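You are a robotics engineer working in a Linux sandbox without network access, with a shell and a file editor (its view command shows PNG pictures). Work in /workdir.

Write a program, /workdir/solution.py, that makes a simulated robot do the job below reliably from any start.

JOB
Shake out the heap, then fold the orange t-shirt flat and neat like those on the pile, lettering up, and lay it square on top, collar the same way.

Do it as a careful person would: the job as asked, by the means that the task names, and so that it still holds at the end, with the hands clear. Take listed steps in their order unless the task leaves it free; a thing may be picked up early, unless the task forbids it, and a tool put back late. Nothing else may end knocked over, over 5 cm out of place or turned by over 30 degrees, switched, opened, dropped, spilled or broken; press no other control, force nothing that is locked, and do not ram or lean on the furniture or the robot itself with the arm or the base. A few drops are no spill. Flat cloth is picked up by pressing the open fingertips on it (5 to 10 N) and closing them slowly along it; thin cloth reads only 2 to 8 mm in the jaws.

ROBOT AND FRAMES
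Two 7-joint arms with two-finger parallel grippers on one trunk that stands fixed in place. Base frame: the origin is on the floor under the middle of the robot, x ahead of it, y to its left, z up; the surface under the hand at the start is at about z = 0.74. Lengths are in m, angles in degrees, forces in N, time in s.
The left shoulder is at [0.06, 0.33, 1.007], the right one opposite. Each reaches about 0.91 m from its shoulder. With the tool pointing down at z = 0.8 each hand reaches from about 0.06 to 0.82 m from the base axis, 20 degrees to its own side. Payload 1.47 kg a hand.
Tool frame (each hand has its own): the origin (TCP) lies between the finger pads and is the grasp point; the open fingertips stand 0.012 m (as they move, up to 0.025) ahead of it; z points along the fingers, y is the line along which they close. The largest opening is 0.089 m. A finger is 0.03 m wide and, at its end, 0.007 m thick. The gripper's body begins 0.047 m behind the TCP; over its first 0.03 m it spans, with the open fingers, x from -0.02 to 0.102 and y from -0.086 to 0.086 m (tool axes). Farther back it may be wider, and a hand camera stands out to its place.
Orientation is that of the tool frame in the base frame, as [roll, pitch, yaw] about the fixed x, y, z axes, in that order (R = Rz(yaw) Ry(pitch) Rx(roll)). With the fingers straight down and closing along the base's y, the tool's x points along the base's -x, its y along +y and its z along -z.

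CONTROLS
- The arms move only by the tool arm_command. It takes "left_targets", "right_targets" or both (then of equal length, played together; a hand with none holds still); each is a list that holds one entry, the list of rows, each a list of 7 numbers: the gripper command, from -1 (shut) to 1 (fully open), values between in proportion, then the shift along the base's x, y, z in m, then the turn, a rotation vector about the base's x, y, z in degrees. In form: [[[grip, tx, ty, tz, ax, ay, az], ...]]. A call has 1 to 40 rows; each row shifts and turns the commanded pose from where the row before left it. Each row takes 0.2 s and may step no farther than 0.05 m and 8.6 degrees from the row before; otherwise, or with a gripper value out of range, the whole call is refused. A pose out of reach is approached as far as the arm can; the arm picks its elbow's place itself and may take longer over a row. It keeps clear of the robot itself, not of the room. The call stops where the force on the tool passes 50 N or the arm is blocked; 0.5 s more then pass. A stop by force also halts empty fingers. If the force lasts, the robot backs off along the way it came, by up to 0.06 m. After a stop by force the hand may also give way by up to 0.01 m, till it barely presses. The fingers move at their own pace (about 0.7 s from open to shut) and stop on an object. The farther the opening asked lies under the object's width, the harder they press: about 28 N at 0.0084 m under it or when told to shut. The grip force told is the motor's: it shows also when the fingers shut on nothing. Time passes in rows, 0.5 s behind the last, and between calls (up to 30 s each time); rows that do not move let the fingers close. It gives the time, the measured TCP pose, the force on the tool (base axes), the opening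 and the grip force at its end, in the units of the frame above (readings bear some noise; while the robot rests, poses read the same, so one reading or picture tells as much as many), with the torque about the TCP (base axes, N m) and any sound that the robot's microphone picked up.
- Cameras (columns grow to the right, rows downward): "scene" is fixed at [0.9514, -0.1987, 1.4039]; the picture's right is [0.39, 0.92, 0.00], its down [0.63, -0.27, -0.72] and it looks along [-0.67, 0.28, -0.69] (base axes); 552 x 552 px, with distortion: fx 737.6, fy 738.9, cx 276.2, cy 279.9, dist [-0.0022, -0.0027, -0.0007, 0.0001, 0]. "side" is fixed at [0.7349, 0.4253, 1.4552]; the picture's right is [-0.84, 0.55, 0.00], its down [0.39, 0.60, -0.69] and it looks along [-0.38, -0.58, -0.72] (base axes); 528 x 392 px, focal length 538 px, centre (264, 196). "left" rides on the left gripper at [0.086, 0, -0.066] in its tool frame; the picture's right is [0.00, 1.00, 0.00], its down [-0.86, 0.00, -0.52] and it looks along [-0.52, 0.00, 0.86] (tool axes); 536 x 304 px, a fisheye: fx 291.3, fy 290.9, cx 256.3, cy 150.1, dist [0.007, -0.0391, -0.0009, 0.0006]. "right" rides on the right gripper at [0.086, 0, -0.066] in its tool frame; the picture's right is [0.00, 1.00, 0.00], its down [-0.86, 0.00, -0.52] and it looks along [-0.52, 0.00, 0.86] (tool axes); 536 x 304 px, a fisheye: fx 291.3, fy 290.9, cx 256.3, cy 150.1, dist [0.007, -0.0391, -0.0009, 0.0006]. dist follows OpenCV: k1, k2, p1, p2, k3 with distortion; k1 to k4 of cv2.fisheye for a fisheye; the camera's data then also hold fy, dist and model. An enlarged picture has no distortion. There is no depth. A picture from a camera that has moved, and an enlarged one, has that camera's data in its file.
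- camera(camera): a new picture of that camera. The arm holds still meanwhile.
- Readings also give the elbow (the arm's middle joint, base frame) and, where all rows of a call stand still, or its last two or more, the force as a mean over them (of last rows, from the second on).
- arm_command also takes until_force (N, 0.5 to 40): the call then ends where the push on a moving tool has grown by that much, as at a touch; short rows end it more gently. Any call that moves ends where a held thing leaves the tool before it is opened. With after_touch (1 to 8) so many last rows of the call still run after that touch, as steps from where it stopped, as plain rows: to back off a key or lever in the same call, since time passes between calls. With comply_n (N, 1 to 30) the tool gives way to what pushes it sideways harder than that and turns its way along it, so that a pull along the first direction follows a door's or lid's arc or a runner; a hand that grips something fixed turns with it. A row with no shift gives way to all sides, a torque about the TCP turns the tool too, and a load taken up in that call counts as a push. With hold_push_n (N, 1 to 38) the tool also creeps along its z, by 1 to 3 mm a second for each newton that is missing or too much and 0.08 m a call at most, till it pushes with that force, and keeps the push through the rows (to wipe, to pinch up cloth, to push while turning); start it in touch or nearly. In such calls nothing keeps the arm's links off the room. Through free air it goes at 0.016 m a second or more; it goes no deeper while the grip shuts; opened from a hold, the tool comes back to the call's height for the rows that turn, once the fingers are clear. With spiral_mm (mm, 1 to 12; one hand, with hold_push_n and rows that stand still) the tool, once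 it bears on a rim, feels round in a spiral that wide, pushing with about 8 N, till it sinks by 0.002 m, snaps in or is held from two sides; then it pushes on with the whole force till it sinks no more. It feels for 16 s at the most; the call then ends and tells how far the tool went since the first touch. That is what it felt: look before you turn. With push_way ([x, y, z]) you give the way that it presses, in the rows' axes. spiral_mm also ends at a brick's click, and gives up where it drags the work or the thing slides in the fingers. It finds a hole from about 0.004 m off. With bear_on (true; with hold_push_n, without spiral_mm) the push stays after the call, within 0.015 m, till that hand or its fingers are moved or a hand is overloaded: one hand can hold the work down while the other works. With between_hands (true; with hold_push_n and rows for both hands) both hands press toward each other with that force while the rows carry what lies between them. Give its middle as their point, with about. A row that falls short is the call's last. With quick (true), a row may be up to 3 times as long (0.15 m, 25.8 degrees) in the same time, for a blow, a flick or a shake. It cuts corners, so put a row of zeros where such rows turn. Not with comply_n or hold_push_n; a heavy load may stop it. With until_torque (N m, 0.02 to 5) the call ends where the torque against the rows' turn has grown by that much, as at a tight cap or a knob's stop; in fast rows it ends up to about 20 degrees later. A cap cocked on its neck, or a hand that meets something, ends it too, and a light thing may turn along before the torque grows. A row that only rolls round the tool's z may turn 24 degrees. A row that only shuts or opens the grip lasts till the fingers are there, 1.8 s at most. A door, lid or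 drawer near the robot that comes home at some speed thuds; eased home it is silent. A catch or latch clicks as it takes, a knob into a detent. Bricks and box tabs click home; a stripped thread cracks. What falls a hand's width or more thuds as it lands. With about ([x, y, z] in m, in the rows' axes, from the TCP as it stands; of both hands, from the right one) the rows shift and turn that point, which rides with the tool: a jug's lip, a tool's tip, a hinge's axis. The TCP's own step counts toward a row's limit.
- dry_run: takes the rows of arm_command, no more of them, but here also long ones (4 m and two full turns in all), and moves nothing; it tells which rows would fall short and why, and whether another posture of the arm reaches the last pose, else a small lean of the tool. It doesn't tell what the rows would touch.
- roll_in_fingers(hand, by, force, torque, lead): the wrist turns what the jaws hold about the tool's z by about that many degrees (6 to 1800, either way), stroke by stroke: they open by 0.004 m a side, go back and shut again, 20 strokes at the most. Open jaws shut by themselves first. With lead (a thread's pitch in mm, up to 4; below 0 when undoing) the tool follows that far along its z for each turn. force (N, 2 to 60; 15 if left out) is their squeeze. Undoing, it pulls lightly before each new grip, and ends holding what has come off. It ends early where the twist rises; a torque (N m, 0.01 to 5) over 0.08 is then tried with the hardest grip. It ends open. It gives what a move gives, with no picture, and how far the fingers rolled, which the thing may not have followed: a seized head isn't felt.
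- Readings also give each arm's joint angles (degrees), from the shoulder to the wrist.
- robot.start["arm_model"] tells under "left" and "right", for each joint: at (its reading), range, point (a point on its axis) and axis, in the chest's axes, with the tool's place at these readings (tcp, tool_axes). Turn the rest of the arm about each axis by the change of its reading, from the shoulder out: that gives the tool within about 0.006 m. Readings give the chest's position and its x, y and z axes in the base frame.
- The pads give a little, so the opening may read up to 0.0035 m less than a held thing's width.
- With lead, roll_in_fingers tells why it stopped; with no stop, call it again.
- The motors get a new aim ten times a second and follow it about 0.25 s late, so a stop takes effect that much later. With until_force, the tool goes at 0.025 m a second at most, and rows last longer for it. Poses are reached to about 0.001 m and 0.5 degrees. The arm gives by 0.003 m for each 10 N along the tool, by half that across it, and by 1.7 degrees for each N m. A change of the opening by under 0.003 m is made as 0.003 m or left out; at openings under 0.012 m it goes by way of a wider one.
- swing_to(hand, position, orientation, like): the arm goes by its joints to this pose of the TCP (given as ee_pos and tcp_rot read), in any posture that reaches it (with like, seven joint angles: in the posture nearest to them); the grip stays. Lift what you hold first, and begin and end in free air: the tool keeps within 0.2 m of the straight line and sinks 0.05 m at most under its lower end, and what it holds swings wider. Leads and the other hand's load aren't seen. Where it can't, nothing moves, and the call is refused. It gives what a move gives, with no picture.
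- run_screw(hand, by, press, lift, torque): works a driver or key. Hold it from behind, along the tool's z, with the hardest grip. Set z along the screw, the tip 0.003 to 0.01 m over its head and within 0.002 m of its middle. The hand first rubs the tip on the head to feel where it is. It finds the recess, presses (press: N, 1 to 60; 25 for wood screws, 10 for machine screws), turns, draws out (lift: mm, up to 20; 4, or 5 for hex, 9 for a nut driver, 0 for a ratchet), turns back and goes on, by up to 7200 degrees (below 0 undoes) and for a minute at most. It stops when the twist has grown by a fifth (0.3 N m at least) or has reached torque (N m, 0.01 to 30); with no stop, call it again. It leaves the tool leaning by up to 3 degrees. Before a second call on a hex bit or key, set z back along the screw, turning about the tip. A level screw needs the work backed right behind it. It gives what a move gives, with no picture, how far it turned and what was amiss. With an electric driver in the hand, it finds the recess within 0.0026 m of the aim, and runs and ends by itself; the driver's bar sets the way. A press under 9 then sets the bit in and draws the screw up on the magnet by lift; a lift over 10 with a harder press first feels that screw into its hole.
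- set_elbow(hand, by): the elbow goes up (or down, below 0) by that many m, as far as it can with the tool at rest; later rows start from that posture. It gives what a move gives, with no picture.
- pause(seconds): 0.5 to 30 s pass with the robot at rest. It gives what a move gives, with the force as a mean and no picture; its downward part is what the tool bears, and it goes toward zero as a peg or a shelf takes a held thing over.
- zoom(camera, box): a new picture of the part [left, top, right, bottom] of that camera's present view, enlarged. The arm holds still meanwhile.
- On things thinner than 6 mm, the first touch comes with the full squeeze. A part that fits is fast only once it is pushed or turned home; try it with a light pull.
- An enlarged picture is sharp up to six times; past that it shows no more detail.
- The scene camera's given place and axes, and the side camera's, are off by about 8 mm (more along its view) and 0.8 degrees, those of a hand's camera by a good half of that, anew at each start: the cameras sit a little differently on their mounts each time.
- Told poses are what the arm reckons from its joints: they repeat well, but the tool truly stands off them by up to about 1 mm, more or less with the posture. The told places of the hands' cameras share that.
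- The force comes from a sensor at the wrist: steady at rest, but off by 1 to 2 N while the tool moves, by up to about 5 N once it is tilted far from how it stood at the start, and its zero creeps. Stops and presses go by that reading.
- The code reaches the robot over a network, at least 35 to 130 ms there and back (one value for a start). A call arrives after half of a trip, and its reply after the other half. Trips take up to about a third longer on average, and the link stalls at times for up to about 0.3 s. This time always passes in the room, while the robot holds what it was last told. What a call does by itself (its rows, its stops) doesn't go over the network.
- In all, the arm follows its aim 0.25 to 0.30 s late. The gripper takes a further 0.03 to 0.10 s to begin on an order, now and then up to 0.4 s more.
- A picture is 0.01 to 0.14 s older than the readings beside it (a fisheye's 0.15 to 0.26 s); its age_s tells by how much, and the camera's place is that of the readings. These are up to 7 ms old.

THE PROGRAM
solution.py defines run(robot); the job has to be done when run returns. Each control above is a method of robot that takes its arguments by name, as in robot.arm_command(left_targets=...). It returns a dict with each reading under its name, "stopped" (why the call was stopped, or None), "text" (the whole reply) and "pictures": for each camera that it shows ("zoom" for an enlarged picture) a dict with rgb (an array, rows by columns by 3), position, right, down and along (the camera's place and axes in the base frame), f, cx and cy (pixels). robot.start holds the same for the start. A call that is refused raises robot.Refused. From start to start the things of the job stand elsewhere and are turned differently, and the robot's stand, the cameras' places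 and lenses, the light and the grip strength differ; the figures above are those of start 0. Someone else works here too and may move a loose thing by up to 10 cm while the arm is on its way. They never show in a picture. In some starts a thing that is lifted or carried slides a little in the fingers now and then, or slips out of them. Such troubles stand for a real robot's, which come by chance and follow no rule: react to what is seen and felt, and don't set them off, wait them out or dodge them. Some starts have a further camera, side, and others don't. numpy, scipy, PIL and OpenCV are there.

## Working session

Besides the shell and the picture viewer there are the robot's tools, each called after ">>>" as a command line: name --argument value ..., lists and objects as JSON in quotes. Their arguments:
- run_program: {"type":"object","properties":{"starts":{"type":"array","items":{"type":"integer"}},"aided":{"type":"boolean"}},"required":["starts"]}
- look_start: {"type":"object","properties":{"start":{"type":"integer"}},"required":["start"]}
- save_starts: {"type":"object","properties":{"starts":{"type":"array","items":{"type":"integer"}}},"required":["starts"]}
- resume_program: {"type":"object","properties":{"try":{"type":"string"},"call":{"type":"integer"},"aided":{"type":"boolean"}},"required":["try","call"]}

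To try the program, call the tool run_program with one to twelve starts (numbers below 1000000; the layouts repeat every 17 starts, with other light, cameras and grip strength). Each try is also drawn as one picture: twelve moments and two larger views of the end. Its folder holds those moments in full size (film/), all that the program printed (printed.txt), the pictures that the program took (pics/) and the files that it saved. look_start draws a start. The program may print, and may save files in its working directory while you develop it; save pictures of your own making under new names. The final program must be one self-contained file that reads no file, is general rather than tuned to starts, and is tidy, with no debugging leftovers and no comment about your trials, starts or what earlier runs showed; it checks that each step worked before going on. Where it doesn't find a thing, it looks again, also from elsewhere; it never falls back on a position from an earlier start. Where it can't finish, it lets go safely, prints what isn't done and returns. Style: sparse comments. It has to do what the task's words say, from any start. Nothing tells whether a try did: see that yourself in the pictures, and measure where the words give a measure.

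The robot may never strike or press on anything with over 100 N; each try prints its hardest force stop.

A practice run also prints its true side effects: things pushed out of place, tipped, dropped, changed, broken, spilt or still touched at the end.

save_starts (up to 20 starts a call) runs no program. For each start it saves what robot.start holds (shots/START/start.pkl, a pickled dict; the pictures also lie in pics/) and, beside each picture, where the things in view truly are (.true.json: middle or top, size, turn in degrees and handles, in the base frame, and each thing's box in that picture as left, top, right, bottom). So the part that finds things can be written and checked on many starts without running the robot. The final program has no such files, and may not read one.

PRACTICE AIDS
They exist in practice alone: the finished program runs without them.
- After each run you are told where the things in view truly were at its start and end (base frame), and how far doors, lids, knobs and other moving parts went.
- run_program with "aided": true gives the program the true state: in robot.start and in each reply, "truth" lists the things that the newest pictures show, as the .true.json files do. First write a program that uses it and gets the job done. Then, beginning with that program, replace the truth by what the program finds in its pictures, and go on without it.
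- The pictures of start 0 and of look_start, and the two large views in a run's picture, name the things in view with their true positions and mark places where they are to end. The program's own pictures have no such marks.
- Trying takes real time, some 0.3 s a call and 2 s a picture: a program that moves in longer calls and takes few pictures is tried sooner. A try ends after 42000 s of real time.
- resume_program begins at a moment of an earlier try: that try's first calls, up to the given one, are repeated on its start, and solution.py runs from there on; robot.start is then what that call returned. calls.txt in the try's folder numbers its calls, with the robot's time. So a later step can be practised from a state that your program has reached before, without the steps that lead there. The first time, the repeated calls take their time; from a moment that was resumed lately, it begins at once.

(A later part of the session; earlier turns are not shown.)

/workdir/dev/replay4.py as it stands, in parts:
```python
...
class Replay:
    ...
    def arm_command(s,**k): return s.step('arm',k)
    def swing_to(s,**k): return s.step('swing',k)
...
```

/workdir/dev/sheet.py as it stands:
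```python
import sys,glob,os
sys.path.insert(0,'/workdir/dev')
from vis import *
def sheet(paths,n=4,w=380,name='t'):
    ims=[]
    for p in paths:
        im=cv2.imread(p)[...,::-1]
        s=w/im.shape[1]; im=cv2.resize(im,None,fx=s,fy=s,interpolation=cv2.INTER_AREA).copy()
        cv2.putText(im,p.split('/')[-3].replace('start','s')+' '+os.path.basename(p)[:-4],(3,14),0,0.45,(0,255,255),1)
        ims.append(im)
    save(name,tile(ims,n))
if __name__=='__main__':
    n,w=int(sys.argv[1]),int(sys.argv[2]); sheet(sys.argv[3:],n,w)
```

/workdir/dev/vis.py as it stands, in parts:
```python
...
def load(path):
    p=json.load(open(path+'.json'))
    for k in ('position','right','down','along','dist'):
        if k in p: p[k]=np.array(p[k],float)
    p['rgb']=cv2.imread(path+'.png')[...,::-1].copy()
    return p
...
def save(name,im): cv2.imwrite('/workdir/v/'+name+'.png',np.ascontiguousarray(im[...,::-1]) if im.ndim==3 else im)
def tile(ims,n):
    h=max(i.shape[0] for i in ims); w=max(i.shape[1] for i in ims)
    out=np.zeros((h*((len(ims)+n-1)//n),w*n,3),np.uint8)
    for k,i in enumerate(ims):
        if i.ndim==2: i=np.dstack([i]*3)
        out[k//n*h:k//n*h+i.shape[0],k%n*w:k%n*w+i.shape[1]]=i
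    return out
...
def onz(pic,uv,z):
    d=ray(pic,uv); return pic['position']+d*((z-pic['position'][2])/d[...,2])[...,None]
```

View /workdir/v/a.png

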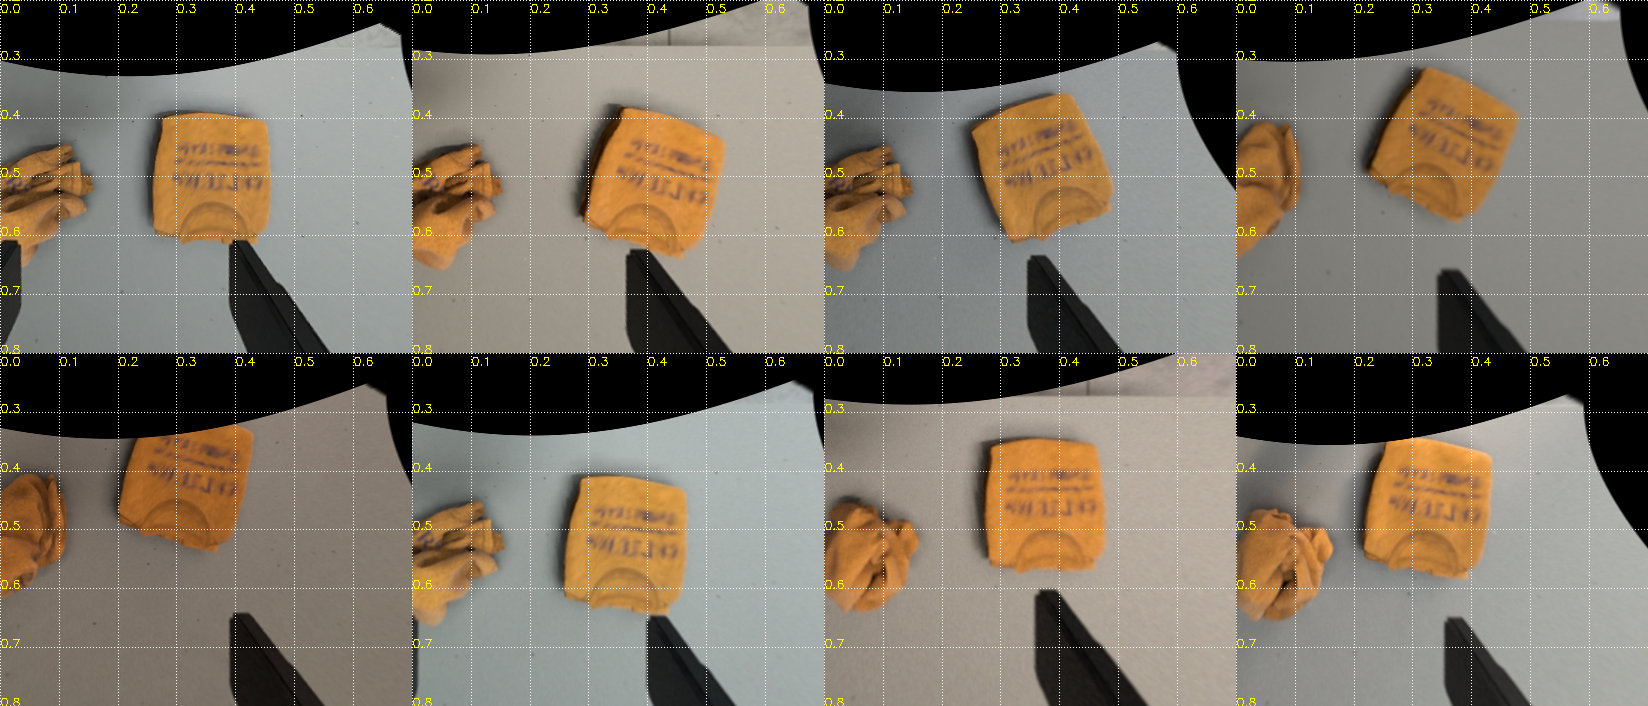

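View /workdir/v/b.png

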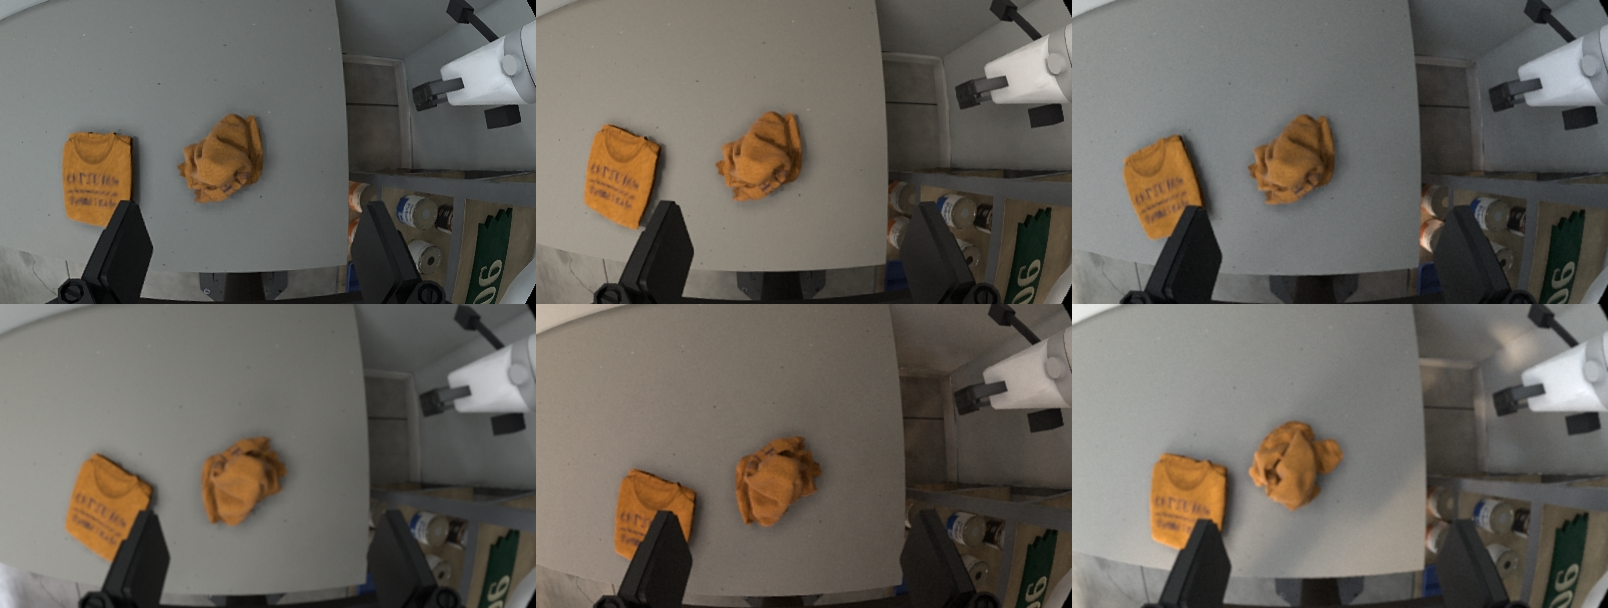

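```bash
cd /workdir; python3 dev/sheet.py 4 400 shots/{0,1,8,12,14,16}/pics/000_scene.png shots/{0,8,9,13,14,16}/pics/000_side.png
```

```text
(no output)
```

View /workdir/v/t.png

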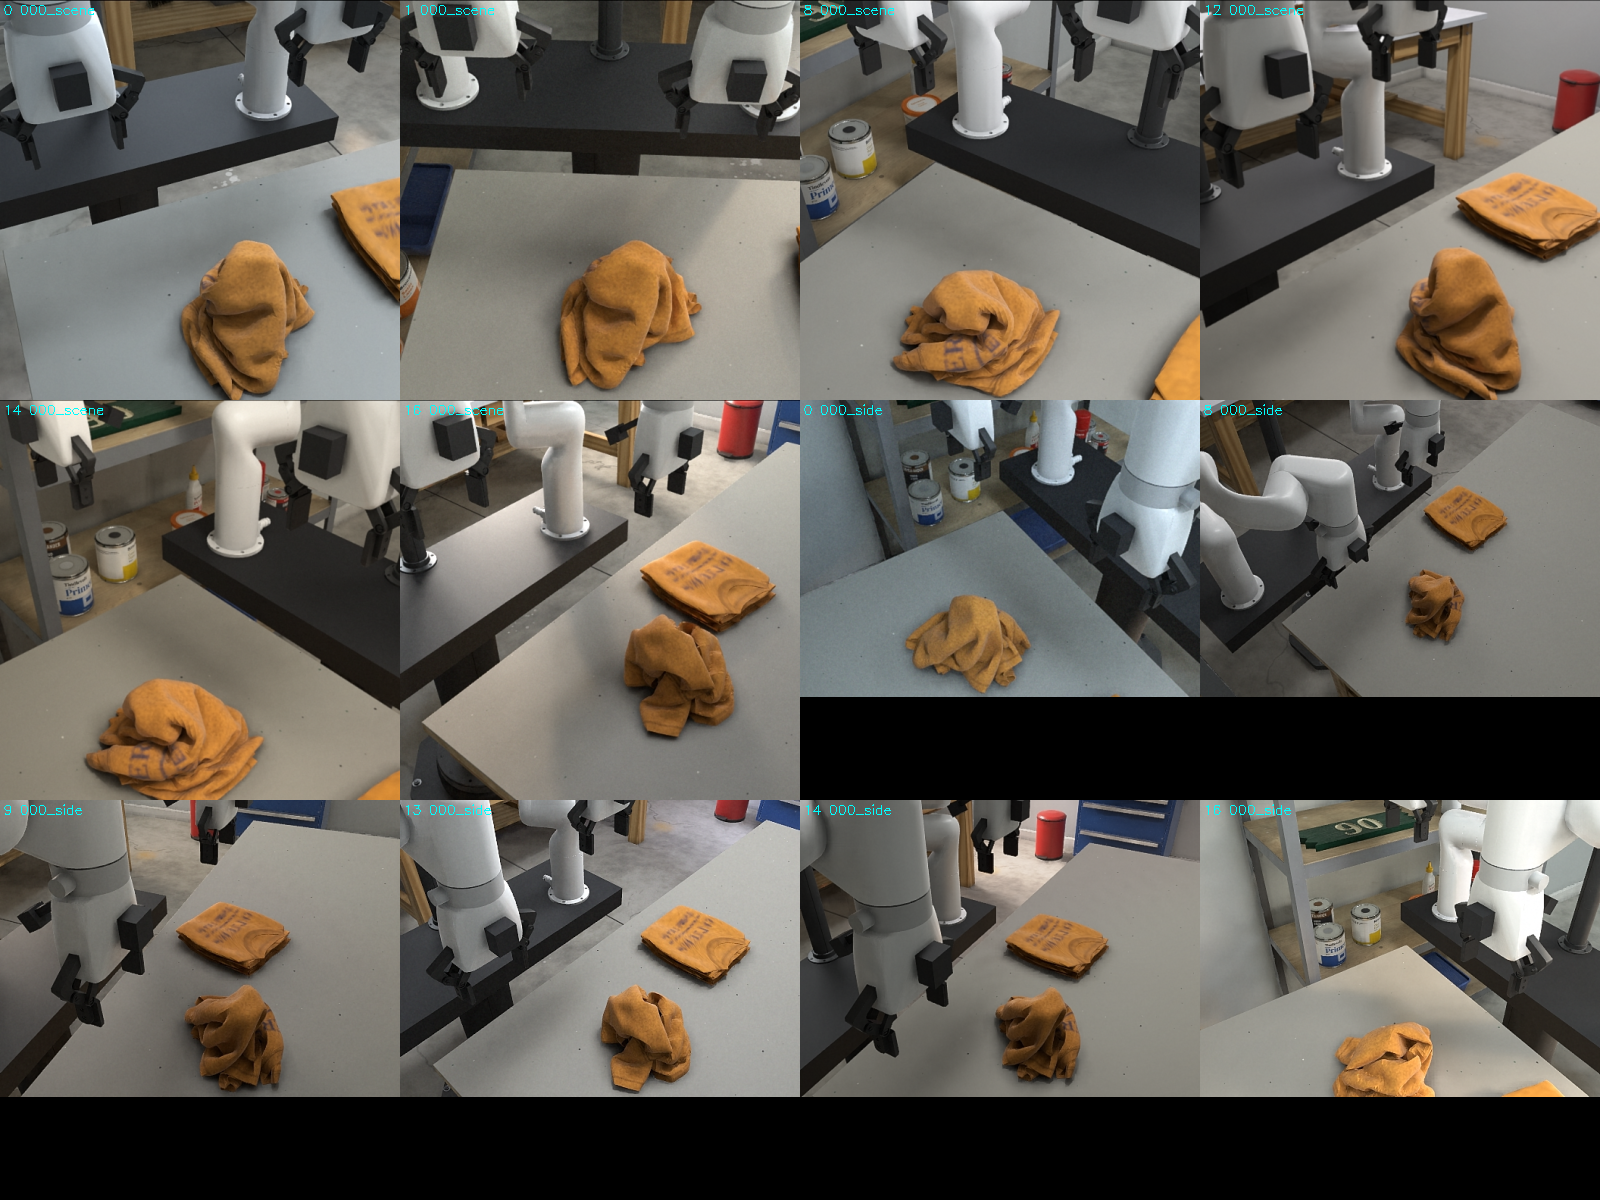

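```bash
cd /workdir; cat > /tmp/t.py <<'EOF'
import sys; sys.path.insert(0,'/workdir/dev')
from vis import *
s=552/400
for n,uv in ((1,(608-400,50)),(8,(1148-800,135))):
    p=load(f'shots/{n}/pics/000_scene')
    for z in (0.72,0.74,0.76): print(n,z,onz(p,np.array(uv)*s,z).round(3))
p=load('shots/8/pics/000_scene')
for z in (0.72,0.74,0.76): print('rbase',onz(p,np.array((981-800,122))*s,z).round(3))
EOF
python3 /tmp/t.py
```

```text
1 0.72 [-0.138  0.     0.72 ]
1 0.74 [-0.109  0.001  0.74 ]
1 0.76 [-0.08   0.001  0.76 ]
8 0.72 [-0.167 -0.024  0.72 ]
8 0.74 [-0.135 -0.014  0.74 ]
8 0.76 [-0.103 -0.005  0.76 ]
rbase [ 0.005 -0.371  0.72 ]
rbase [ 0.031 -0.351  0.74 ]
rbase [ 0.058 -0.33   0.76 ]
```

```bash
cd /workdir; grep -h PINCH runs/004_start*/printed.txt | tr '\n' ' ' | sed 's/PINCH//g' | cut -c1-1500; python3 dev/sheet.py 3 536 runs/004_start5/pics/054_zoom.png runs/004_start5/pics/072_zoom.png runs/004_start9/pics/094_zoom.png $(ls runs/004_start5/pics/05[6-9]_{left,right}.png 2>/dev/null) runs/004_start9/pics/079_left.png runs/004_start9/pics/092_scene.png  $(ls runs/004_start5/pics/06*_scene.png)
```

```text
 {'right': 0.0067}  {'left': 0.0083}  {'right': 0.0}  {'right': 0.0068}  {'left': 0.004}  {'right': 0.004}  {'left': 0.0035}  {'left': 0.0}  {'right': 0.0048}  {'left': 0.0044}  {'right': 0.0032}  {'left': 0.0036}  {'left': 0.0044, 'right': 0.0065}  {'right': 0.0048}  {'left': 0.0044}  {'right': 0.0041}  {'left': 0.0044}  {'left': 0.0088, 'right': 0.0036}  {'right': 0.0084}  {'left': 0.0034}  {'right': 0.0049}  {'left': 0.0046}  {'left': 0.0042}  {'right': 0.0075}  {'left': 0.0083}  {'right': 0.0039}  {'left': 0.0039}  {'left': 0.0036}  {'right': 0.0079}  {'left': 0.0043}  {'right': 0.004}  {'left': 0.0043}  {'left': 0.0053, 'right': 0.0023}  {'left': 0.0073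, 'right': 0.0043}  {'right': 0.0084}  {'left': 0.0072}  {'right': 0.004}  {'left': 0.0044}  {'right': 0.0084}  {'left': 0.0053}  {'right': 0.0039}  {'left': 0.0}  {'right': 0.0084}  {'left': 0.0067}  {'right': 0.0049}  {'left': 0.0032}  {'left': 0.0011}  {'right': 0.0088}  {'left': 0.0048}  {'right': 0.0044}  {'left': 0.004}  {'left': 0.0, 'right': 0.0}  {'left': 0.0044, 'right': 0.0044} 
```

View /workdir/v/t.png

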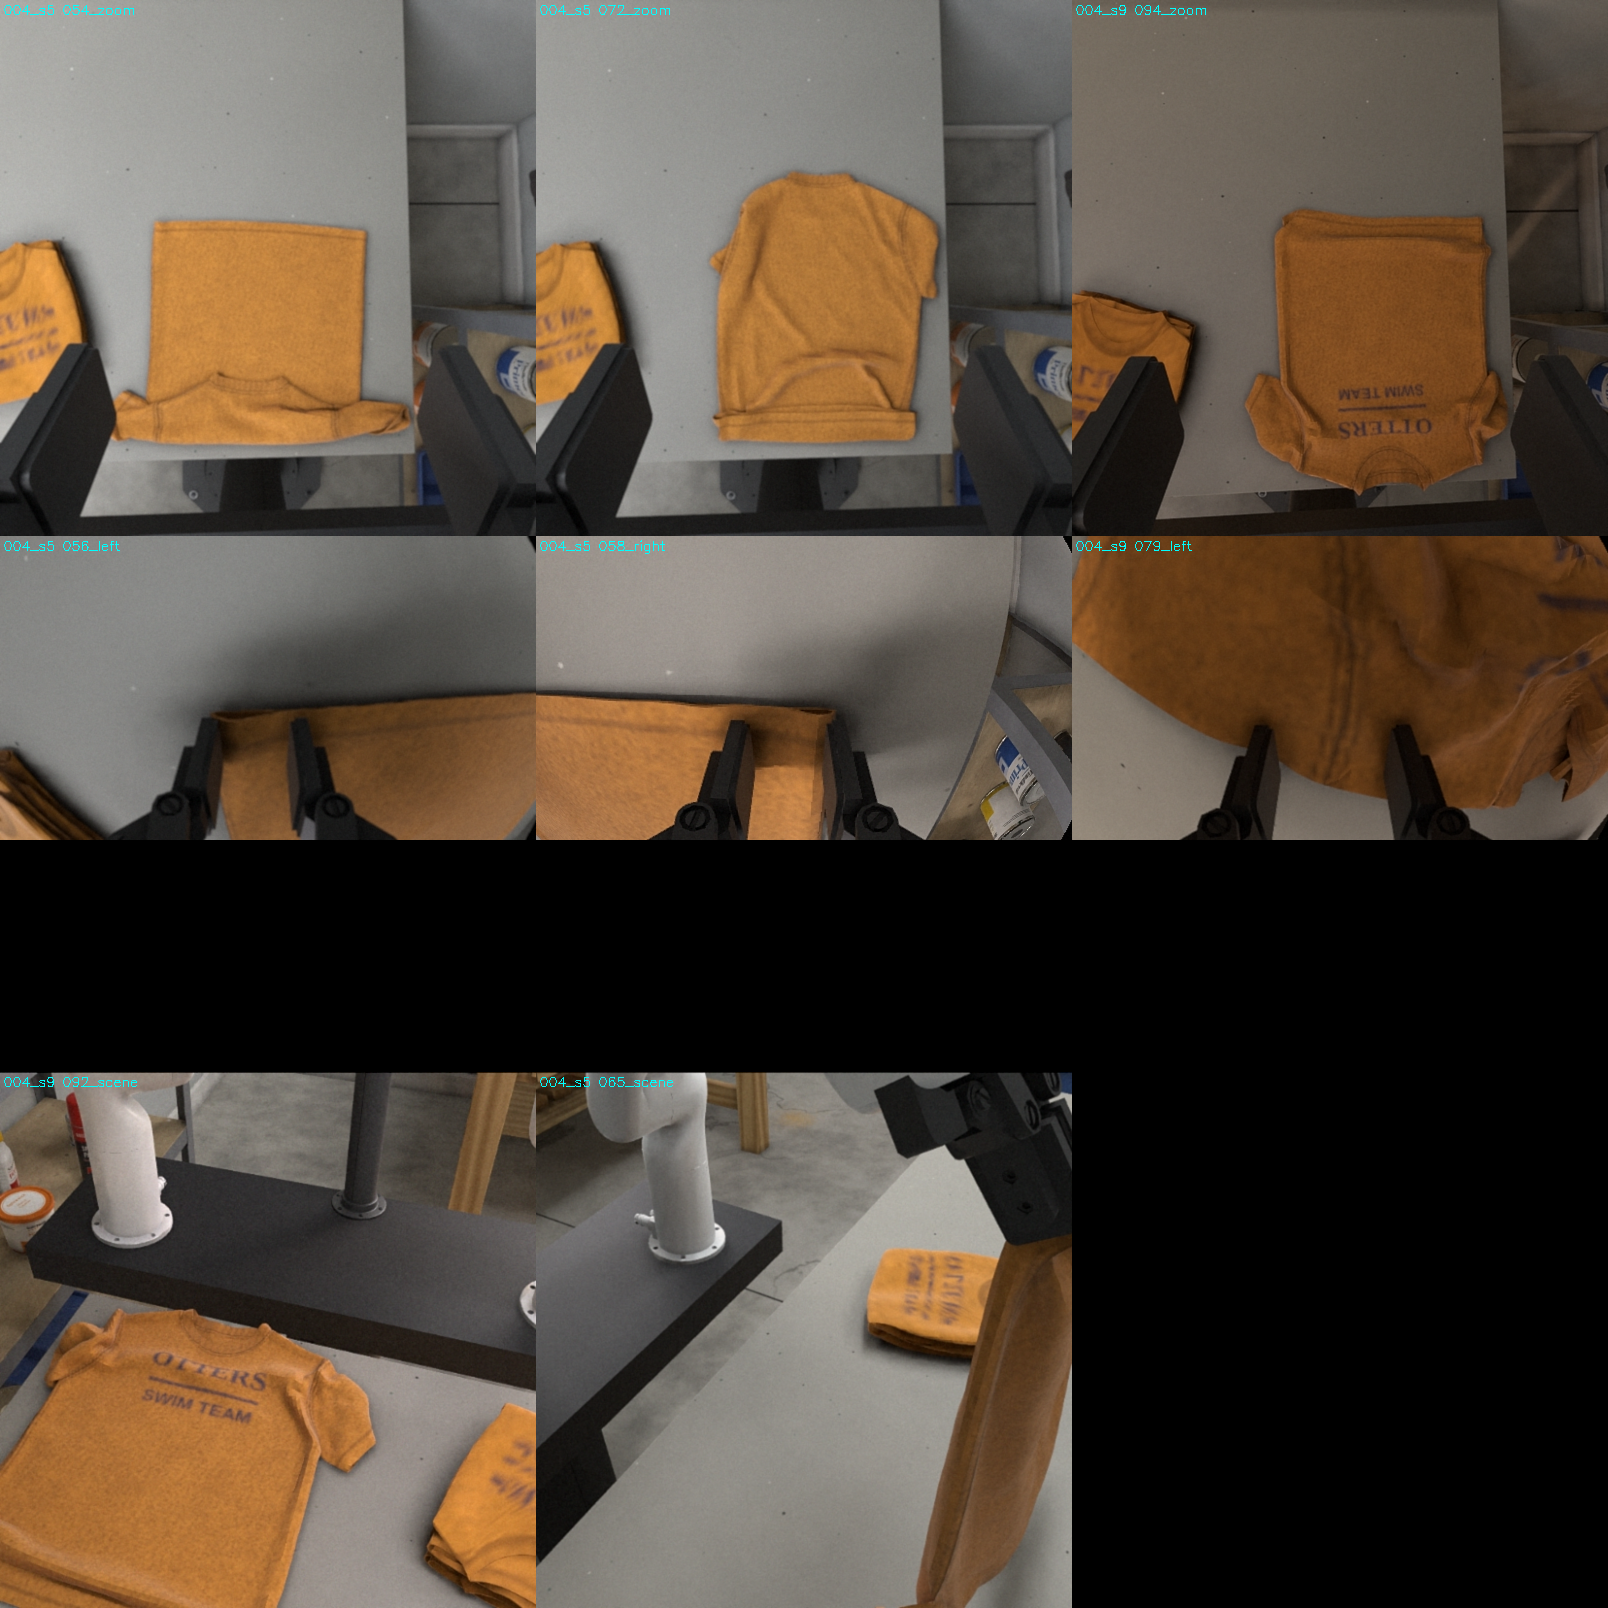

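```bash
cd /workdir; for n in 6 7 8; do echo == $n; grep -v "^cam\|^$\|housing\|^tip" runs/004_start$n/printed.txt | awk '/stop=stopped/ && !/until_force/ && !f {f=NR} {l[NR]=$0} END{for(i=f-4;i<f+8;i++) print l[i]}' | cut -c1-230; done
```

```text
== 6
    l p=[0.6789, 0.0779, 1.2966] err=0.046 w=0.0044 f=[0.4, -2.6, 0.1] q=[19, 19, 5, 55, -2, 66, 33]
    r p=[0.6799, -0.2385, 1.2988] err=0.045 w=0.0040 f=[1.1, 1.9, 0.4] q=[53, 36, -90, 54, 55, 87, 50]
    ! stopped in row 2 (left hand): the force on the tool changed by as much as was asked; the commanded pose now lies on the row's line, as far along as the tool got
STRETCH 0.2065456764749645 -0.1 -> 0.3164 2.25
[02:23:47 t=73.9 rows=5 {'quick': True}] stop=stopped in row 5 (left hand): the arm was blocked; the commanded pose is now the measured one
    l p=[0.7331, 0.0394, 1.0491] err=0.259 w=0.0056 f=[1.2, -12.5, -0.2] q=[20, 40, 5, 53, -2, 66, 34]
    r p=[0.6841, -0.227, 1.3054] err=0.009 w=0.0036 f=[3.4, 11.5, -13.0] q=[53, 34, -88, 53, 53, 85, 51]
    ! stopped in row 5 (left hand): the arm was blocked; the commanded pose is now the measured one
[02:24:46 t=75.8 rows=15 {'quick': True}] stop=None
    l p=[0.8282, 0.0846, 1.3959] err=0.813 w=0.0036 f=[0.8, -3.9, -1.5] q=[17, 48, 4, 23, -2, 25, 28]
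    r p=[0.8557, -0.2389, 1.284] err=0.752 w=0.0036 f=[2.4, 2.8, 3.2] q=[36, 51, -76, 47, 74, 44, 44]
    ! left hand out of reach, approached as far as the arm can: row 4 (row 4: the arm is stretched; short by 0.025 m and 8.0 degrees)
== 7
[02:18:01 t=66.5 rows=3 {'until_force': 3.0}] stop=None
    l p=[0.6798, 0.1408, 1.3014] err=0.001 w=0.0000 f=[0.3, -0.8, -0.3] q=[9, 19, 13, 51, -6, 74, 22]
    r p=[0.6796, -0.3006, 1.2997] err=0.001 w=0.0039 f=[0.1, 0.6, -1.2] q=[42, 30, -75, 50, 41, 86, -43]
STRETCH 0.24084427440147 0.75 -> 0.4414 0.7
[02:18:56 t=68.2 rows=5 {'quick': True}] stop=stopped in row 5 (left hand): the arm was blocked; the commanded pose is now the measured one
    l p=[0.7435, 0.1249, 1.0384] err=0.269 w=0.0000 f=[1.3, 0.2, -8.7] q=[9, 38, 12, 58, -5, 68, 22]
    r p=[0.683, -0.3008, 1.3158] err=0.017 w=0.0039 f=[0.5, 2.4, -3.0] q=[43, 29, -77, 50, 43, 85, -42]
    ! stopped in row 5 (left hand): the arm was blocked; the commanded pose is now the measured one
[02:19:34 t=69.5 rows=13 {'quick': True}] stop=stopped in row 1 (left hand): the force on the tool passed its limit at 484 N (the readings are from after the stop); the commanded pose is now the measured one
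    l p=[0.6973, 0.1352, 0.769] err=0.395 w=0.0000 f=[-1.7, -0.1, -7.5] q=[10, 60, 10, 58, -4, 70, 22]
    r p=[0.6827, -0.3059, 1.3208] err=0.665 w=0.0039 f=[2.9, -2.3, -1.6] q=[44, 29, -77, 50, 42, 84, -42]
    ! stopped in row 1 (left hand): the force on the tool passed its limit at 484 N (the readings are from after the stop); the commanded pose is now the measured one
== 8
    l p=[0.6786, 0.2842, 1.247] err=0.072 w=0.0027 f=[-0.7, -2.9, -0.6] q=[4, 19, 1, 54, 0, 83, 73]
    r p=[0.6797, -0.2452, 1.2502] err=0.071 w=0.0049 f=[0.2, 3.0, 0.4] q=[46, 31, -70, 54, 38, 87, -52]
    ! stopped in row 2 (left hand): the force on the tool changed by as much as was asked; the commanded pose now lies on the row's line, as far along as the tool got
STRETCH 0.47319422688421525 0.5 -> 0.5294 2.95
[02:18:31 t=66.1 rows=5 {'quick': True}] stop=stopped in row 5 (left hand): the arm was blocked; the commanded pose is now the measured one
    l p=[0.7167, 0.2682, 0.9569] err=0.296 w=0.0027 f=[1.3, -6.2, -1.5] q=[5, 45, 1, 52, 0, 85, 73]
    r p=[0.6817, -0.229, 1.2447] err=0.011 w=0.0049 f=[0.6, 6.7, -3.0] q=[46, 31, -68, 53, 37, 87, -51]
    ! stopped in row 5 (left hand): the arm was blocked; the commanded pose is now the measured one
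[02:19:21 t=67.4 rows=7 {'quick': True}] stop=None
    l p=[0.7222, 0.2831, 1.274] err=0.453 w=0.0027 f=[-0.4, -2.6, -0.6] q=[4, 37, -1, 23, 0, 90, 73]
    r p=[0.7374, -0.2416, 1.1381] err=0.369 w=0.0049 f=[0.9, 3.4, 2.0] q=[38, 40, -61, 54, 41, 82, -53]
    ! left hand out of reach, approached as far as the arm can: row 2 (row 2: the arm is stretched; short by 0.044 m and 5.0 degrees)
```

```bash
mkdir -p /workdir/src; cd /workdir; cat > src/a_arms.py <<'EOF'
"""Shake out a heaped t-shirt, fold it like those on the pile, and lay it on top of them."""
import cv2
import numpy as np
from scipy import ndimage
from scipy.spatial.transform import Rotation

HANDS = ("left", "right")
SIDE = {"left": 1, "right": -1}
OTHER = {"left": "right", "right": "left"}
OPEN, SHUT = 0.089, 0.0
TABLE = 0.74
REACH = 0.63
ELBOW_Y = -0.41
MAST = np.array([-0.09, 0.0])


class Trouble(Exception):
    """A step did not go as planned."""


def norm(v):
    return np.linalg.norm(v, axis=-1)


def unit(v):
    return np.asarray(v, float) / max(norm(v), 1e-9)


def heading(degrees):
    return np.array([np.cos(np.radians(degrees)), np.sin(np.radians(degrees))])


def bearing(v):
    return float(np.degrees(np.arctan2(v[1], v[0])))


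def wrap(degrees, period=360.0):
    return (degrees + period / 2) % period - period / 2


def turned(degrees):
    return cv2.Rodrigues(np.radians(np.asarray(degrees, float)))[0]


def turn_between(a, b):
    return Rotation.from_matrix(b @ a.T).as_rotvec(degrees=True)


def pose(p, yaw, lean=(0, 0), width=np.nan):
    """x, y, z, the fingers' lean toward x and y, the bearing of the camera's side, the opening (nan keeps it)."""
    return np.r_[p, lean, yaw, width]


def rotation(s):
    return turned([s[4], -s[3], 0]) @ turned([0, 0, s[5]]) * [1, -1, -1]


class Chain:
    """One arm's kinematics, to foresee its reach, its joint speeds and where its elbow goes."""

    def __init__(self, model, start):
        chest, frame = np.array(start["chest position"]), np.array(start["chest axes"])
        self.zero, self.limits = np.array(model["at"]), np.array(model["range"])
        self.points, self.tcp = np.array(model["point"]) @ frame + chest, np.array(model["tcp"]) @ frame + chest
        self.axes, self.frame = np.array([unit(v) for v in model["axis"]]) @ frame, (np.array(model["tool_axes"]) @ frame).T
        self.shoulder = self.points[0]

    def forward(self, q):
        r, t, points, axes = np.eye(3), np.zeros(3), [], []
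        for point, axis, angle in zip(self.points, self.axes, q - self.zero):
            turn = turned(axis * angle)
            points.append(r @ point + t)
            axes.append(r @ axis)
            r, t = r @ turn, t + r @ (point - turn @ point)
        return r @ self.tcp + t, r @ self.frame, np.array(points), np.array(axes)

    def linear(self, q, s):
        tcp, frame, points, axes = self.forward(q)
        miss = np.r_[s[:3] - tcp, 0.3 * cv2.Rodrigues(rotation(s) @ frame.T)[0].ravel()]
        return np.vstack([np.cross(axes, tcp - points).T, 0.3 * axes.T]), miss

    def solve(self, q, s, rounds=40):
        for _ in range(rounds):
            jacobian, miss = self.linear(q, s)
            if norm(miss) < 1e-3:
                break
            step = np.degrees(jacobian.T @ np.linalg.solve(jacobian @ jacobian.T + 5e-5 * np.eye(6), miss))
            q = np.clip(q + step * min(1, 7 / abs(step).max()), *self.limits.T)
        return q

    def follow(self, q, path):
        return np.array([q := self.solve(q, s, 8) for s in path])

    def room(self, q):
        """What is left between the right elbow and the rack or the mast. An upright upper arm may swing anywhere."""
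        points, axes = self.forward(q)[2:]
        return min((points[3] - 0.12 * axes[3])[1] - ELBOW_Y, 0.005 * (q[1] - 24), norm(points[3, :2] - MAST) - 0.11)

    def swivelled(self, q, s, way):
        """The same pose with the elbow a little further to the left (way 1) or right (way -1)."""
        idle = np.linalg.svd(self.linear(q, s)[0])[2][-1]
        return max((self.solve(q + sign * 12 * idle, s) for sign in (1, -1)), key=lambda r: way * self.forward(r)[2][3, 1])

    def leaned(self, s):
        """The pose, leaning outward as far as its reach needs."""
        leans = s[3:5] + np.arange(0, 90, 1.0)[:, None] * unit(s[:2] - self.shoulder[:2])
        tilt = np.radians(norm(leans))
        z = np.c_[np.radians(leans) * np.sinc(tilt / np.pi)[:, None], -np.cos(tilt)]
        wrist = s[:3] - 0.247 * z - self.shoulder
        stretch = np.hypot((wrist * z).sum(1), norm(np.cross(wrist, z)) - 0.076)
        return np.r_[s[:3], leans[np.argmin(np.maximum(stretch, REACH))], s[5:]]


class Arms:
    """Moves both hands along legs: dicts of poses by hand, with an optional row length (step) and least number of rows."""

    def __init__(self, robot):
        self.robot, self.last = robot, robot.start
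        self.chain = {h: Chain(robot.start["arm_model"][h], robot.start) for h in HANDS}
        self.holding, self.at = set(), {h: pose(self.pos(h), 0, width=OPEN) for h in HANDS}
        self.resync()

    def pos(self, h):
        return np.array(self.last[h + "_ee_pos"], float)

    def rot(self, h):
        return Rotation.from_euler("xyz", self.last[h + "_tcp_rot"], degrees=True).as_matrix()

    def width(self, h):
        return self.last[h + "_width"]

    def force(self, h):
        return np.array(self.last[h + "_wrist_force"], float)

    def joints(self, h):
        return np.array(self.last[h + "_joint angles"], float)

    def here(self, h, by=(0, 0, 0), width=np.nan):
        return np.r_[self.pos(h) + by, self.at[h][3:6], width]

    def resync(self):
        for h in HANDS:
            r = self.rot(h)
            lean = np.degrees(np.arccos(np.clip(-r[2, 2], -1, 1))) * unit(r[:2, 2])
            guess = SIDE[h] * (self.joints(h)[6] - 20)
            yaw = guess + wrap(bearing((turned([-lean[1], lean[0], 0]) @ r)[:2, 0]) - guess)
            self.at[h] = pose(self.pos(h), yaw, lean, self.at[h][6])

    def trace(self, h, legs):
        """Closely spaced poses along each leg, and the last leg's goal."""
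        at, parts = self.here(h, width=self.at[h][6]), []
        for leg in legs:
            goal = np.where(np.isnan(leg.get(h, at)), at, leg.get(h, at))
            n = int(max(norm((goal - at)[:3]) / 0.02, abs(goal - at)[3:6].max() / 8)) + 2
            parts.append(np.array([self.chain[h].leaned(s) for s in np.linspace(at, goal, n)]))
            at = goal
        return parts, at

    def rows(self, hands, legs, quick):
        """Rows for each hand, slow enough for its joints."""
        longest, sharpest = (0.12, 22.0) if quick else (0.045, 7.5)
        parts, q, paths = {}, {}, {h: [] for h in hands}
        for h in hands:
            parts[h], self.at[h] = self.trace(h, legs)
            q[h] = self.joints(h)
        for k, leg in enumerate(legs):
            share, efforts = np.linspace(0, 1, 61), [np.full(60, leg.get("rows", 0.5) / 60)]
            for h in hands:
                part = parts[h][k]
                joints = self.chain[h].follow(q[h], part)
                q[h], step = joints[-1], np.diff(part, axis=0)
                effort = np.max([norm(step[:, :3]) / leg.get("step", longest), np.hypot(norm(step[:, 3:5]), step[:, 5]) / sharpest,
                                 abs(np.diff(joints, axis=0))[:, :4].max(1) / 18], axis=0)
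                efforts.append(np.diff(np.interp(share, np.linspace(0, 1, len(part)), np.r_[0, effort.cumsum()])))
            total = np.r_[0, np.max(efforts, axis=0).cumsum()]
            marks = np.interp(np.linspace(0, total[-1], int(np.ceil(total[-1] - 0.02)) + 1)[1:], total, share)
            for h in hands:
                part = parts[h][k]
                poses = np.array([np.interp(marks, np.linspace(0, 1, len(part)), column) for column in part.T]).T
                if not leg.get("ramp"):
                    poses[:, 6] = part[-1, 6]
                paths[h] += list(poses)
        rows = {h: [] for h in hands}
        for h in hands:
            p, r = self.pos(h), self.rot(h)
            for s in paths[h]:
                turn = turn_between(r, rotation(s))
                turn *= min(1.0, 1.13 * sharpest / max(norm(turn), 1e-9))
                rows[h].append(np.r_[np.clip(2 * s[6] / OPEN - 1, -1, 1), s[:3] - p, turn].tolist())
                p, r = s[:3], turned(turn) @ r
        return rows

    def move(self, *legs, guard=True, **options):
        hands = [h for h in HANDS if any(h in leg for leg in legs)]
        options["quick"] = not options
        if guard and "right" in hands and options["quick"]:
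            self.mind_elbow(legs, -0.015)
        rows = self.rows(hands, legs, options["quick"])
        for k in range(0, len(rows[hands[0]]), 40):
            self.last = self.robot.arm_command(**{h + "_targets": [rows[h][k:k + 40]] for h in hands}, **options)
            stopped = self.last["stopped"]
            if stopped and "until_force" in options and "as much as was asked" in stopped:
                return
            if stopped:
                raise Trouble(stopped)
        if any(norm(self.pos(h) - self.at[h][:3]) > 0.03 for h in hands) and "hold_push_n" not in options:
            raise Trouble("a hand fell short of its place")
        if any(self.width(h) < 0.0008 for h in self.holding):
            raise Trouble("the cloth slipped out")

    def mind_elbow(self, legs, least=0.005):
        """Swivel the right elbow first if these legs would bring it too near the rack or the mast."""
        chain, q = self.chain["right"], self.joints("right")
        path = np.vstack(self.trace("right", legs)[0])

        def room(start):
            return min(chain.room(r) for r in chain.follow(start, path)[::2])

        best = first = room(q)
        if first > least:
            return
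        for way in (1, -1):
            while best < 0.035 and (gain := room(ahead := chain.swivelled(q, path[0], way))) > best + 0.002:
                best, q = gain, ahead
        if best > first + 0.005:
            self.swing("right", path[0], q)

    def swing(self, h, s, q):
        angles = Rotation.from_matrix(rotation(s)).as_euler("xyz", degrees=True)
        self.last = self.robot.swing_to(hand=h, position=s[:3].tolist(), orientation=angles.tolist(), like=q.tolist())
        if self.last["stopped"]:
            raise Trouble(self.last["stopped"])
EOF
cat > src/b_eyes.py <<'EOF'


ORIGIN, CELL, SHAPE = np.array([0.15, -0.45]), 0.002, (450, 600)
GRID = ORIGIN + CELL * np.stack(np.indices(SHAPE), -1)
PILE_TOP = TABLE + 0.04

# The flat shirt: u across from its middle, v up from its hem.
HEM, SLEEVE, SHOULDER, NECK = np.array([[0.175, 0], [0.268, 0.345], [0.148, 0.435], [0.055, 0.48]])
HALF = np.array([HEM, [0.172, 0.29], [0.2, 0.258], SLEEVE, SHOULDER, NECK, [0.03, 0.467]])
OUTLINE = np.vstack([HALF, HALF[::-1] * [-1, 1]])
LETTERING = np.array([0, 0.366])


def project(pic, points):
    d = np.asarray(points, float) - pic["position"]
    x, y, z = d @ pic["right"], d @ pic["down"], d @ pic["along"]
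    if pic.get("model") == "fisheye":
        r = np.hypot(x, y) + 1e-12
        t = np.arctan2(r, z)
        scale, behind = t * np.polyval([*pic["dist"][::-1], 1], t * t) / r, t > 1.2
    else:
        scale, behind = 1 / np.maximum(z, 1e-3), z < 1e-3
    uv = np.stack([pic["f"] * x * scale + pic["cx"], pic.get("fy", pic["f"]) * y * scale + pic["cy"]], -1)
    return np.where(behind[..., None], -1e4, uv)


def lookup(pic, image, points):
    uv = project(pic, points).astype(np.float32)
    return cv2.remap(image, uv[..., 0], uv[..., 1], cv2.INTER_LINEAR)


def past_fingers(pic):
    """255 where a hand's camera sees past its own open fingers."""
    right, down, along = (np.asarray(pic[k]) for k in ("right", "down", "along"))
    axes = np.array([-0.856 * down - 0.517 * along, right, -0.517 * down + 0.856 * along])
    tcp = pic["position"] - np.array([0.086, 0, -0.066]) @ axes
    image = np.full(pic["rgb"].shape[:2], 255, np.uint8)
    for s in (1, -1):
        box = [[x, s * y, z] for x in (-0.019, 0.019) for z, outer in ((0.017, 0.057), (-0.045, 0.085)) for y in (0.04, outer)]
        cv2.fillConvexPoly(image, cv2.convexHull(project(pic, tcp + np.array(box) @ axes).astype(np.int32)), 0)
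    return image


def from_above(pic, z):
    """The picture on the grid at height z, and where it shows anything."""
    points = np.dstack([GRID, np.full(SHAPE, z)])
    both = lookup(pic, np.dstack([pic["rgb"], past_fingers(pic)]), points)
    return both[..., :3], both[..., 3] > 250


def orangeness(rgb):
    f = cv2.GaussianBlur(rgb.astype(np.float32), (0, 0), 0.7) + 6
    return np.log(f[..., 0] / f[..., 2])


def cloth_and_ink(rgb, seen):
    """Orange cloth with its holes filled, and the purple print on it."""
    orange = orangeness(rgb)
    table = np.percentile(orange[seen], 25)
    cloth = ndimage.binary_opening(ndimage.binary_fill_holes((orange > table + 0.55) & seen), iterations=2)
    inner = ndimage.binary_erosion(cloth, iterations=4)
    if not inner.any():
        return cloth, inner
    blue = rgb[..., 2]
    ink = inner & (orange < (table + np.median(orange[inner])) / 2) & (blue < 0.8 * np.median(blue[seen & ~cloth]))
    return cloth, ink


def largest(mask):
    labels, n = ndimage.label(mask)
    return labels == 1 + np.argmax(np.bincount(labels.ravel())[1:]) if n else mask


def sample(image, points):
    return ndimage.map_coordinates(image, np.moveaxis((np.asarray(points) - ORIGIN) / CELL, -1, 0), order=0)


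def painted(polygon):
    image = np.zeros(SHAPE, np.uint8)
    return cv2.fillPoly(image, [((polygon - ORIGIN) / CELL * 8)[:, ::-1].astype(np.int32)], 1, shift=3) > 0


def rectangle(width, length):
    return np.array([[1, -1], [1, 1], [-1, 1], [-1, -1]]) * [width / 2, length / 2]


def densely(polygon):
    return np.vstack([np.linspace(a, b, int(norm(b - a) / 0.004) + 1, endpoint=False) for a, b in zip(polygon, np.roll(polygon, -1, 0))])


class Frame:
    """A garment's place: v runs toward its collar, u to the right of that."""

    def __init__(self, origin, angle):
        self.origin, self.angle = np.asarray(origin, float), angle
        self.axes = np.array([heading(angle - 90), heading(angle)])

    def world(self, uv):
        return self.origin + np.asarray(uv) @ self.axes

    def local(self, xy):
        return (xy - self.origin) @ self.axes.T


def match(layers, angles):
    """The frame in which the polygons of (image, polygon) layers cover the most of their images, and how much in m²."""
    cell, size, best = 3 * CELL, 121, (-np.inf, None)
    images = [cv2.resize(image.astype(np.float32), None, fx=1 / 3, fy=1 / 3, interpolation=cv2.INTER_AREA) for image, _ in layers]
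    middle = (layers[0][1].max(0) + layers[0][1].min(0)) / 2
    for angle in angles:
        frame, score = Frame([0, 0], angle), 0
        for image, (_, polygon) in zip(images, layers):
            corners = (frame.world(polygon - middle) / cell + size // 2)[:, ::-1]
            kernel = cv2.fillPoly(np.zeros((size, size), np.float32), [(corners * 8).astype(np.int32)], 1, shift=3)
            score = score + cv2.filter2D(image, -1, kernel, borderType=cv2.BORDER_CONSTANT)
        if score.max() * cell ** 2 > best[0]:
            place = ORIGIN + CELL + cell * np.array(np.unravel_index(score.argmax(), score.shape))
            best = score.max() * cell ** 2, Frame(place - frame.world(middle), angle)
    return best[1], best[0]


def table_edge(rgb, seen, outward, span, reach):
    """The first long straight edge met going outward from the middle, as its distance at the middle of the span and its slope."""
    along, out = np.meshgrid(np.arange(*span, 0.008), np.arange(*reach, CELL), indexing="ij")
    shade, slopes = np.log(cv2.GaussianBlur(rgb, (0, 0), 1) + 8.0), np.arange(-0.14, 0.15, 0.01)
    contrast = []
    for slope in slopes:
        points = (out + slope * (along - along.mean()))[..., None] * outward + along[..., None] * abs(outward[::-1])
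        colours, shown = np.stack([sample(shade[..., c], points) for c in range(3)], -1), sample(seen, points)
        steps = np.ma.array(abs(colours[:, 4:] - colours[:, :-4]).sum(-1), mask=~(shown[:, 4:] & shown[:, :-4]))
        contrast.append(np.where(steps.count(0) > len(steps) / 4, np.ma.median(steps, 0).filled(0), 0))
    contrast = np.array(contrast)
    strong = np.flatnonzero(contrast.max(0) > 0.25)
    if not len(strong):
        return reach[1], 0.0
    near = contrast[:, strong[0]:strong[0] + 7]
    i, j = np.unravel_index(near.argmax(), near.shape)
    return out[0, strong[0] + j + 2], slopes[i]


class Table:
    """The table's near and right edges, and how far each cell lies inside them."""

    def __init__(self, pic):
        rgb, seen = from_above(pic, TABLE)
        near, a = table_edge(rgb, seen, np.array([-1, 0]), (-0.2, 0.2), (-0.38, -0.19))
        right, b = table_edge(rgb, seen, np.array([0, -1]), (0.36, 0.8), (0.16, 0.37))
        self.near, self.right = -near, -right
        self.inset = np.minimum(GRID[..., 0] + near + a * GRID[..., 1], GRID[..., 1] + right + b * (GRID[..., 0] - 0.58))


class Pile:
    """The top shirt of the pile, as a rectangle with its collar ahead."""

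    def __init__(self, pic, table):
        rgb, seen = from_above(pic, PILE_TOP - 0.008)
        seen &= table.inset > 0
        cloth, ink = cloth_and_ink(rgb, seen)
        signed = (2.0 * cloth - 1) * seen
        frame, score = match([(2 * signed, rectangle(0.205, 0.225)), (-signed, rectangle(0.235, 0.255))], range(-90, 90, 5))
        own = largest(cloth & painted(frame.world(rectangle(0.24, 0.26))))
        if score < 0.04 or (ink & own).sum() < 30:
            raise Trouble("the pile isn't in view")
        (x, y), size, angle = cv2.minAreaRect(GRID[own].astype(np.float32))
        away = [x, y] - GRID[ink & own].mean(0)
        turns = max(range(4), key=lambda k: heading(angle + 90 * k) @ away)
        self.frame = Frame([x, y], wrap(angle + 90 * turns))
        self.width, self.length = size[1 - turns % 2], size[turns % 2]
        self.whole = seen[ndimage.binary_dilation(own, iterations=4)].all()
        self.corners = self.frame.world(rectangle(self.width + 0.016, self.length + 0.016))

    def hides(self, pic):
        """The cells of the table that lie under or behind the pile in this picture."""
        eye = np.asarray(pic["position"])
        behind = eye[:2] + (self.corners - eye[:2]) * (eye[2] - TABLE) / (eye[2] - PILE_TOP)
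        return painted(cv2.convexHull(np.vstack([self.corners, behind]).astype(np.float32))[:, 0])


class View:
    """The shirt on the table, seen from above."""

    def __init__(self, pic, table, pile):
        rgb, seen = from_above(pic, TABLE + 0.004)
        self.seen = seen & (table.inset > -0.012) & ~pile.hides(pic)
        cloth, ink = cloth_and_ink(rgb, self.seen)
        self.cloth = largest(cloth)
        self.ink, self.points = ink & self.cloth, GRID[self.cloth]
        self.area = len(self.points) * CELL ** 2

    def inside(self, point, inset):
        """The place a little way inside the outline near a point, and the outward bearing there."""
        far = norm(self.points - point)
        outward = unit(point - self.points[far < max(0.045, far.min() + 0.02)].mean(0))
        return point - inset * outward, bearing(outward)

    def rim_near(self, point):
        rim = GRID[self.cloth & ~ndimage.binary_erosion(self.cloth | ~self.seen)]
        return rim[np.argmin(norm(rim - point))]

    def end(self, start, way):
        """Where the cloth ends along a ray from a point on it."""
        line = start + np.arange(0, 0.6, 0.001)[:, None] * unit(way)
        return line[np.argmin(sample(self.cloth, line))]

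    def place(self, outline):
        """The frame in which an outline best fits the cloth, and the share of the two that coincides."""
        layers = [((2.0 * self.cloth - 1) * self.seen, outline), (6.0 * self.ink, rectangle(0.17, 0.09) + LETTERING)]
        frame = match(layers, range(0, 360, 6))[0]
        frame = match(layers, frame.angle + np.arange(-4, 4.1, 1))[0]
        shape = painted(frame.world(outline)) & self.seen
        return frame, (shape & self.cloth).sum() / max((shape | self.cloth).sum(), 1)

    def lettering(self, frame):
        """The middle of the print in a frame, or None where it doesn't show."""
        uv = frame.local(GRID[self.ink])
        uv = uv[(abs(uv - LETTERING) < [0.115, 0.075]).all(1)]
        return np.percentile(uv, [4, 96], axis=0).mean(0) if len(uv) > 60 else None
EOF
cat > /tmp/t.py <<'EOF'
import sys,time,glob,json; sys.path.insert(0,'/workdir/dev')
import vis
exec(open('src/a_arms.py').read()+open('src/b_eyes.py').read())
ims=[]
for n in (0,1,2,3,4,5,6,7,8,9,13,16):
    z=vis.load(f'runs/004_start{n}/pics/006_zoom'); f=vis.load(f'runs/004_start{n}/pics/005_left')
    t=time.time(); T=Table(z); t1=time.time()
    th=[t for f_ in glob.glob(f'shots/{n}/pics/*.true.json') for t in json.load(open(f_))['things'] if t['name'].startswith('fold') and t['centre'][2]>0.76][:1]
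    out='%d near %.3f right %.3f'%(n,T.near,T.right)
    for p in (f,vis.load(f'shots/{n}/pics/000_left')):
        try:
            P=Pile(p,T); out+=' | %s %.0f %.3f %.3f %d'%((P.frame.origin-(th[0]['centre'][:2] if th else 0)).round(3),P.frame.angle-(th[0]['yaw']+90 if th else 0),P.width,P.length,P.whole)
        except Trouble as e: out+=' | '+str(e)
    print(out,'%.2f %.2f'%(t1-t,time.time()-t1))
    rgb,seen=from_above(f,TABLE); rgb=rgb.copy(); rgb[abs(T.inset)<0.001]=(0,255,0); rgb[~seen]=rgb[~seen]//2+np.array([0,0,100],np.uint8)
    ims.append(rgb[:330,:520])
vis.save('a',vis.tile(ims[::2],3))
EOF
python3 /tmp/t.py
```

```text
0 near 0.286 right -0.264 | the pile isn't in view | [-0.01  -0.005] 2 0.204 0.228 0 0.12 0.44
1 near 0.284 right -0.262 | the pile isn't in view | the pile isn't in view 0.10 0.42
2 near 0.282 right -0.278 | the pile isn't in view | the pile isn't in view 0.09 0.48
3 near 0.270 right -0.278 | the pile isn't in view | [-0.001  0.003] 3 0.213 0.238 0 0.11 0.44
4 near 0.276 right -0.268 | the pile isn't in view | [-0.008 -0.003] -1 0.211 0.235 0 0.10 0.44
5 near 0.282 right -0.274 | the pile isn't in view | the pile isn't in view 0.10 0.57
6 near 0.232 right -0.326 | the pile isn't in view | the pile isn't in view 0.16 0.62
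7 near 0.230 right -0.324 | the pile isn't in view | [0.004 0.   ] 4 0.218 0.221 0 0.16 0.63
8 near 0.226 right -0.314 | the pile isn't in view | the pile isn't in view 0.15 0.63
9 near 0.230 right -0.322 | the pile isn't in view | [-0.002 -0.002] 2 0.212 0.224 0 0.16 0.63
13 near 0.292 right -0.270 | the pile isn't in view | the pile isn't in view 0.15 0.62
16 near 0.280 right -0.278 | the pile isn't in view | the pile isn't in view 0.16 0.61
```

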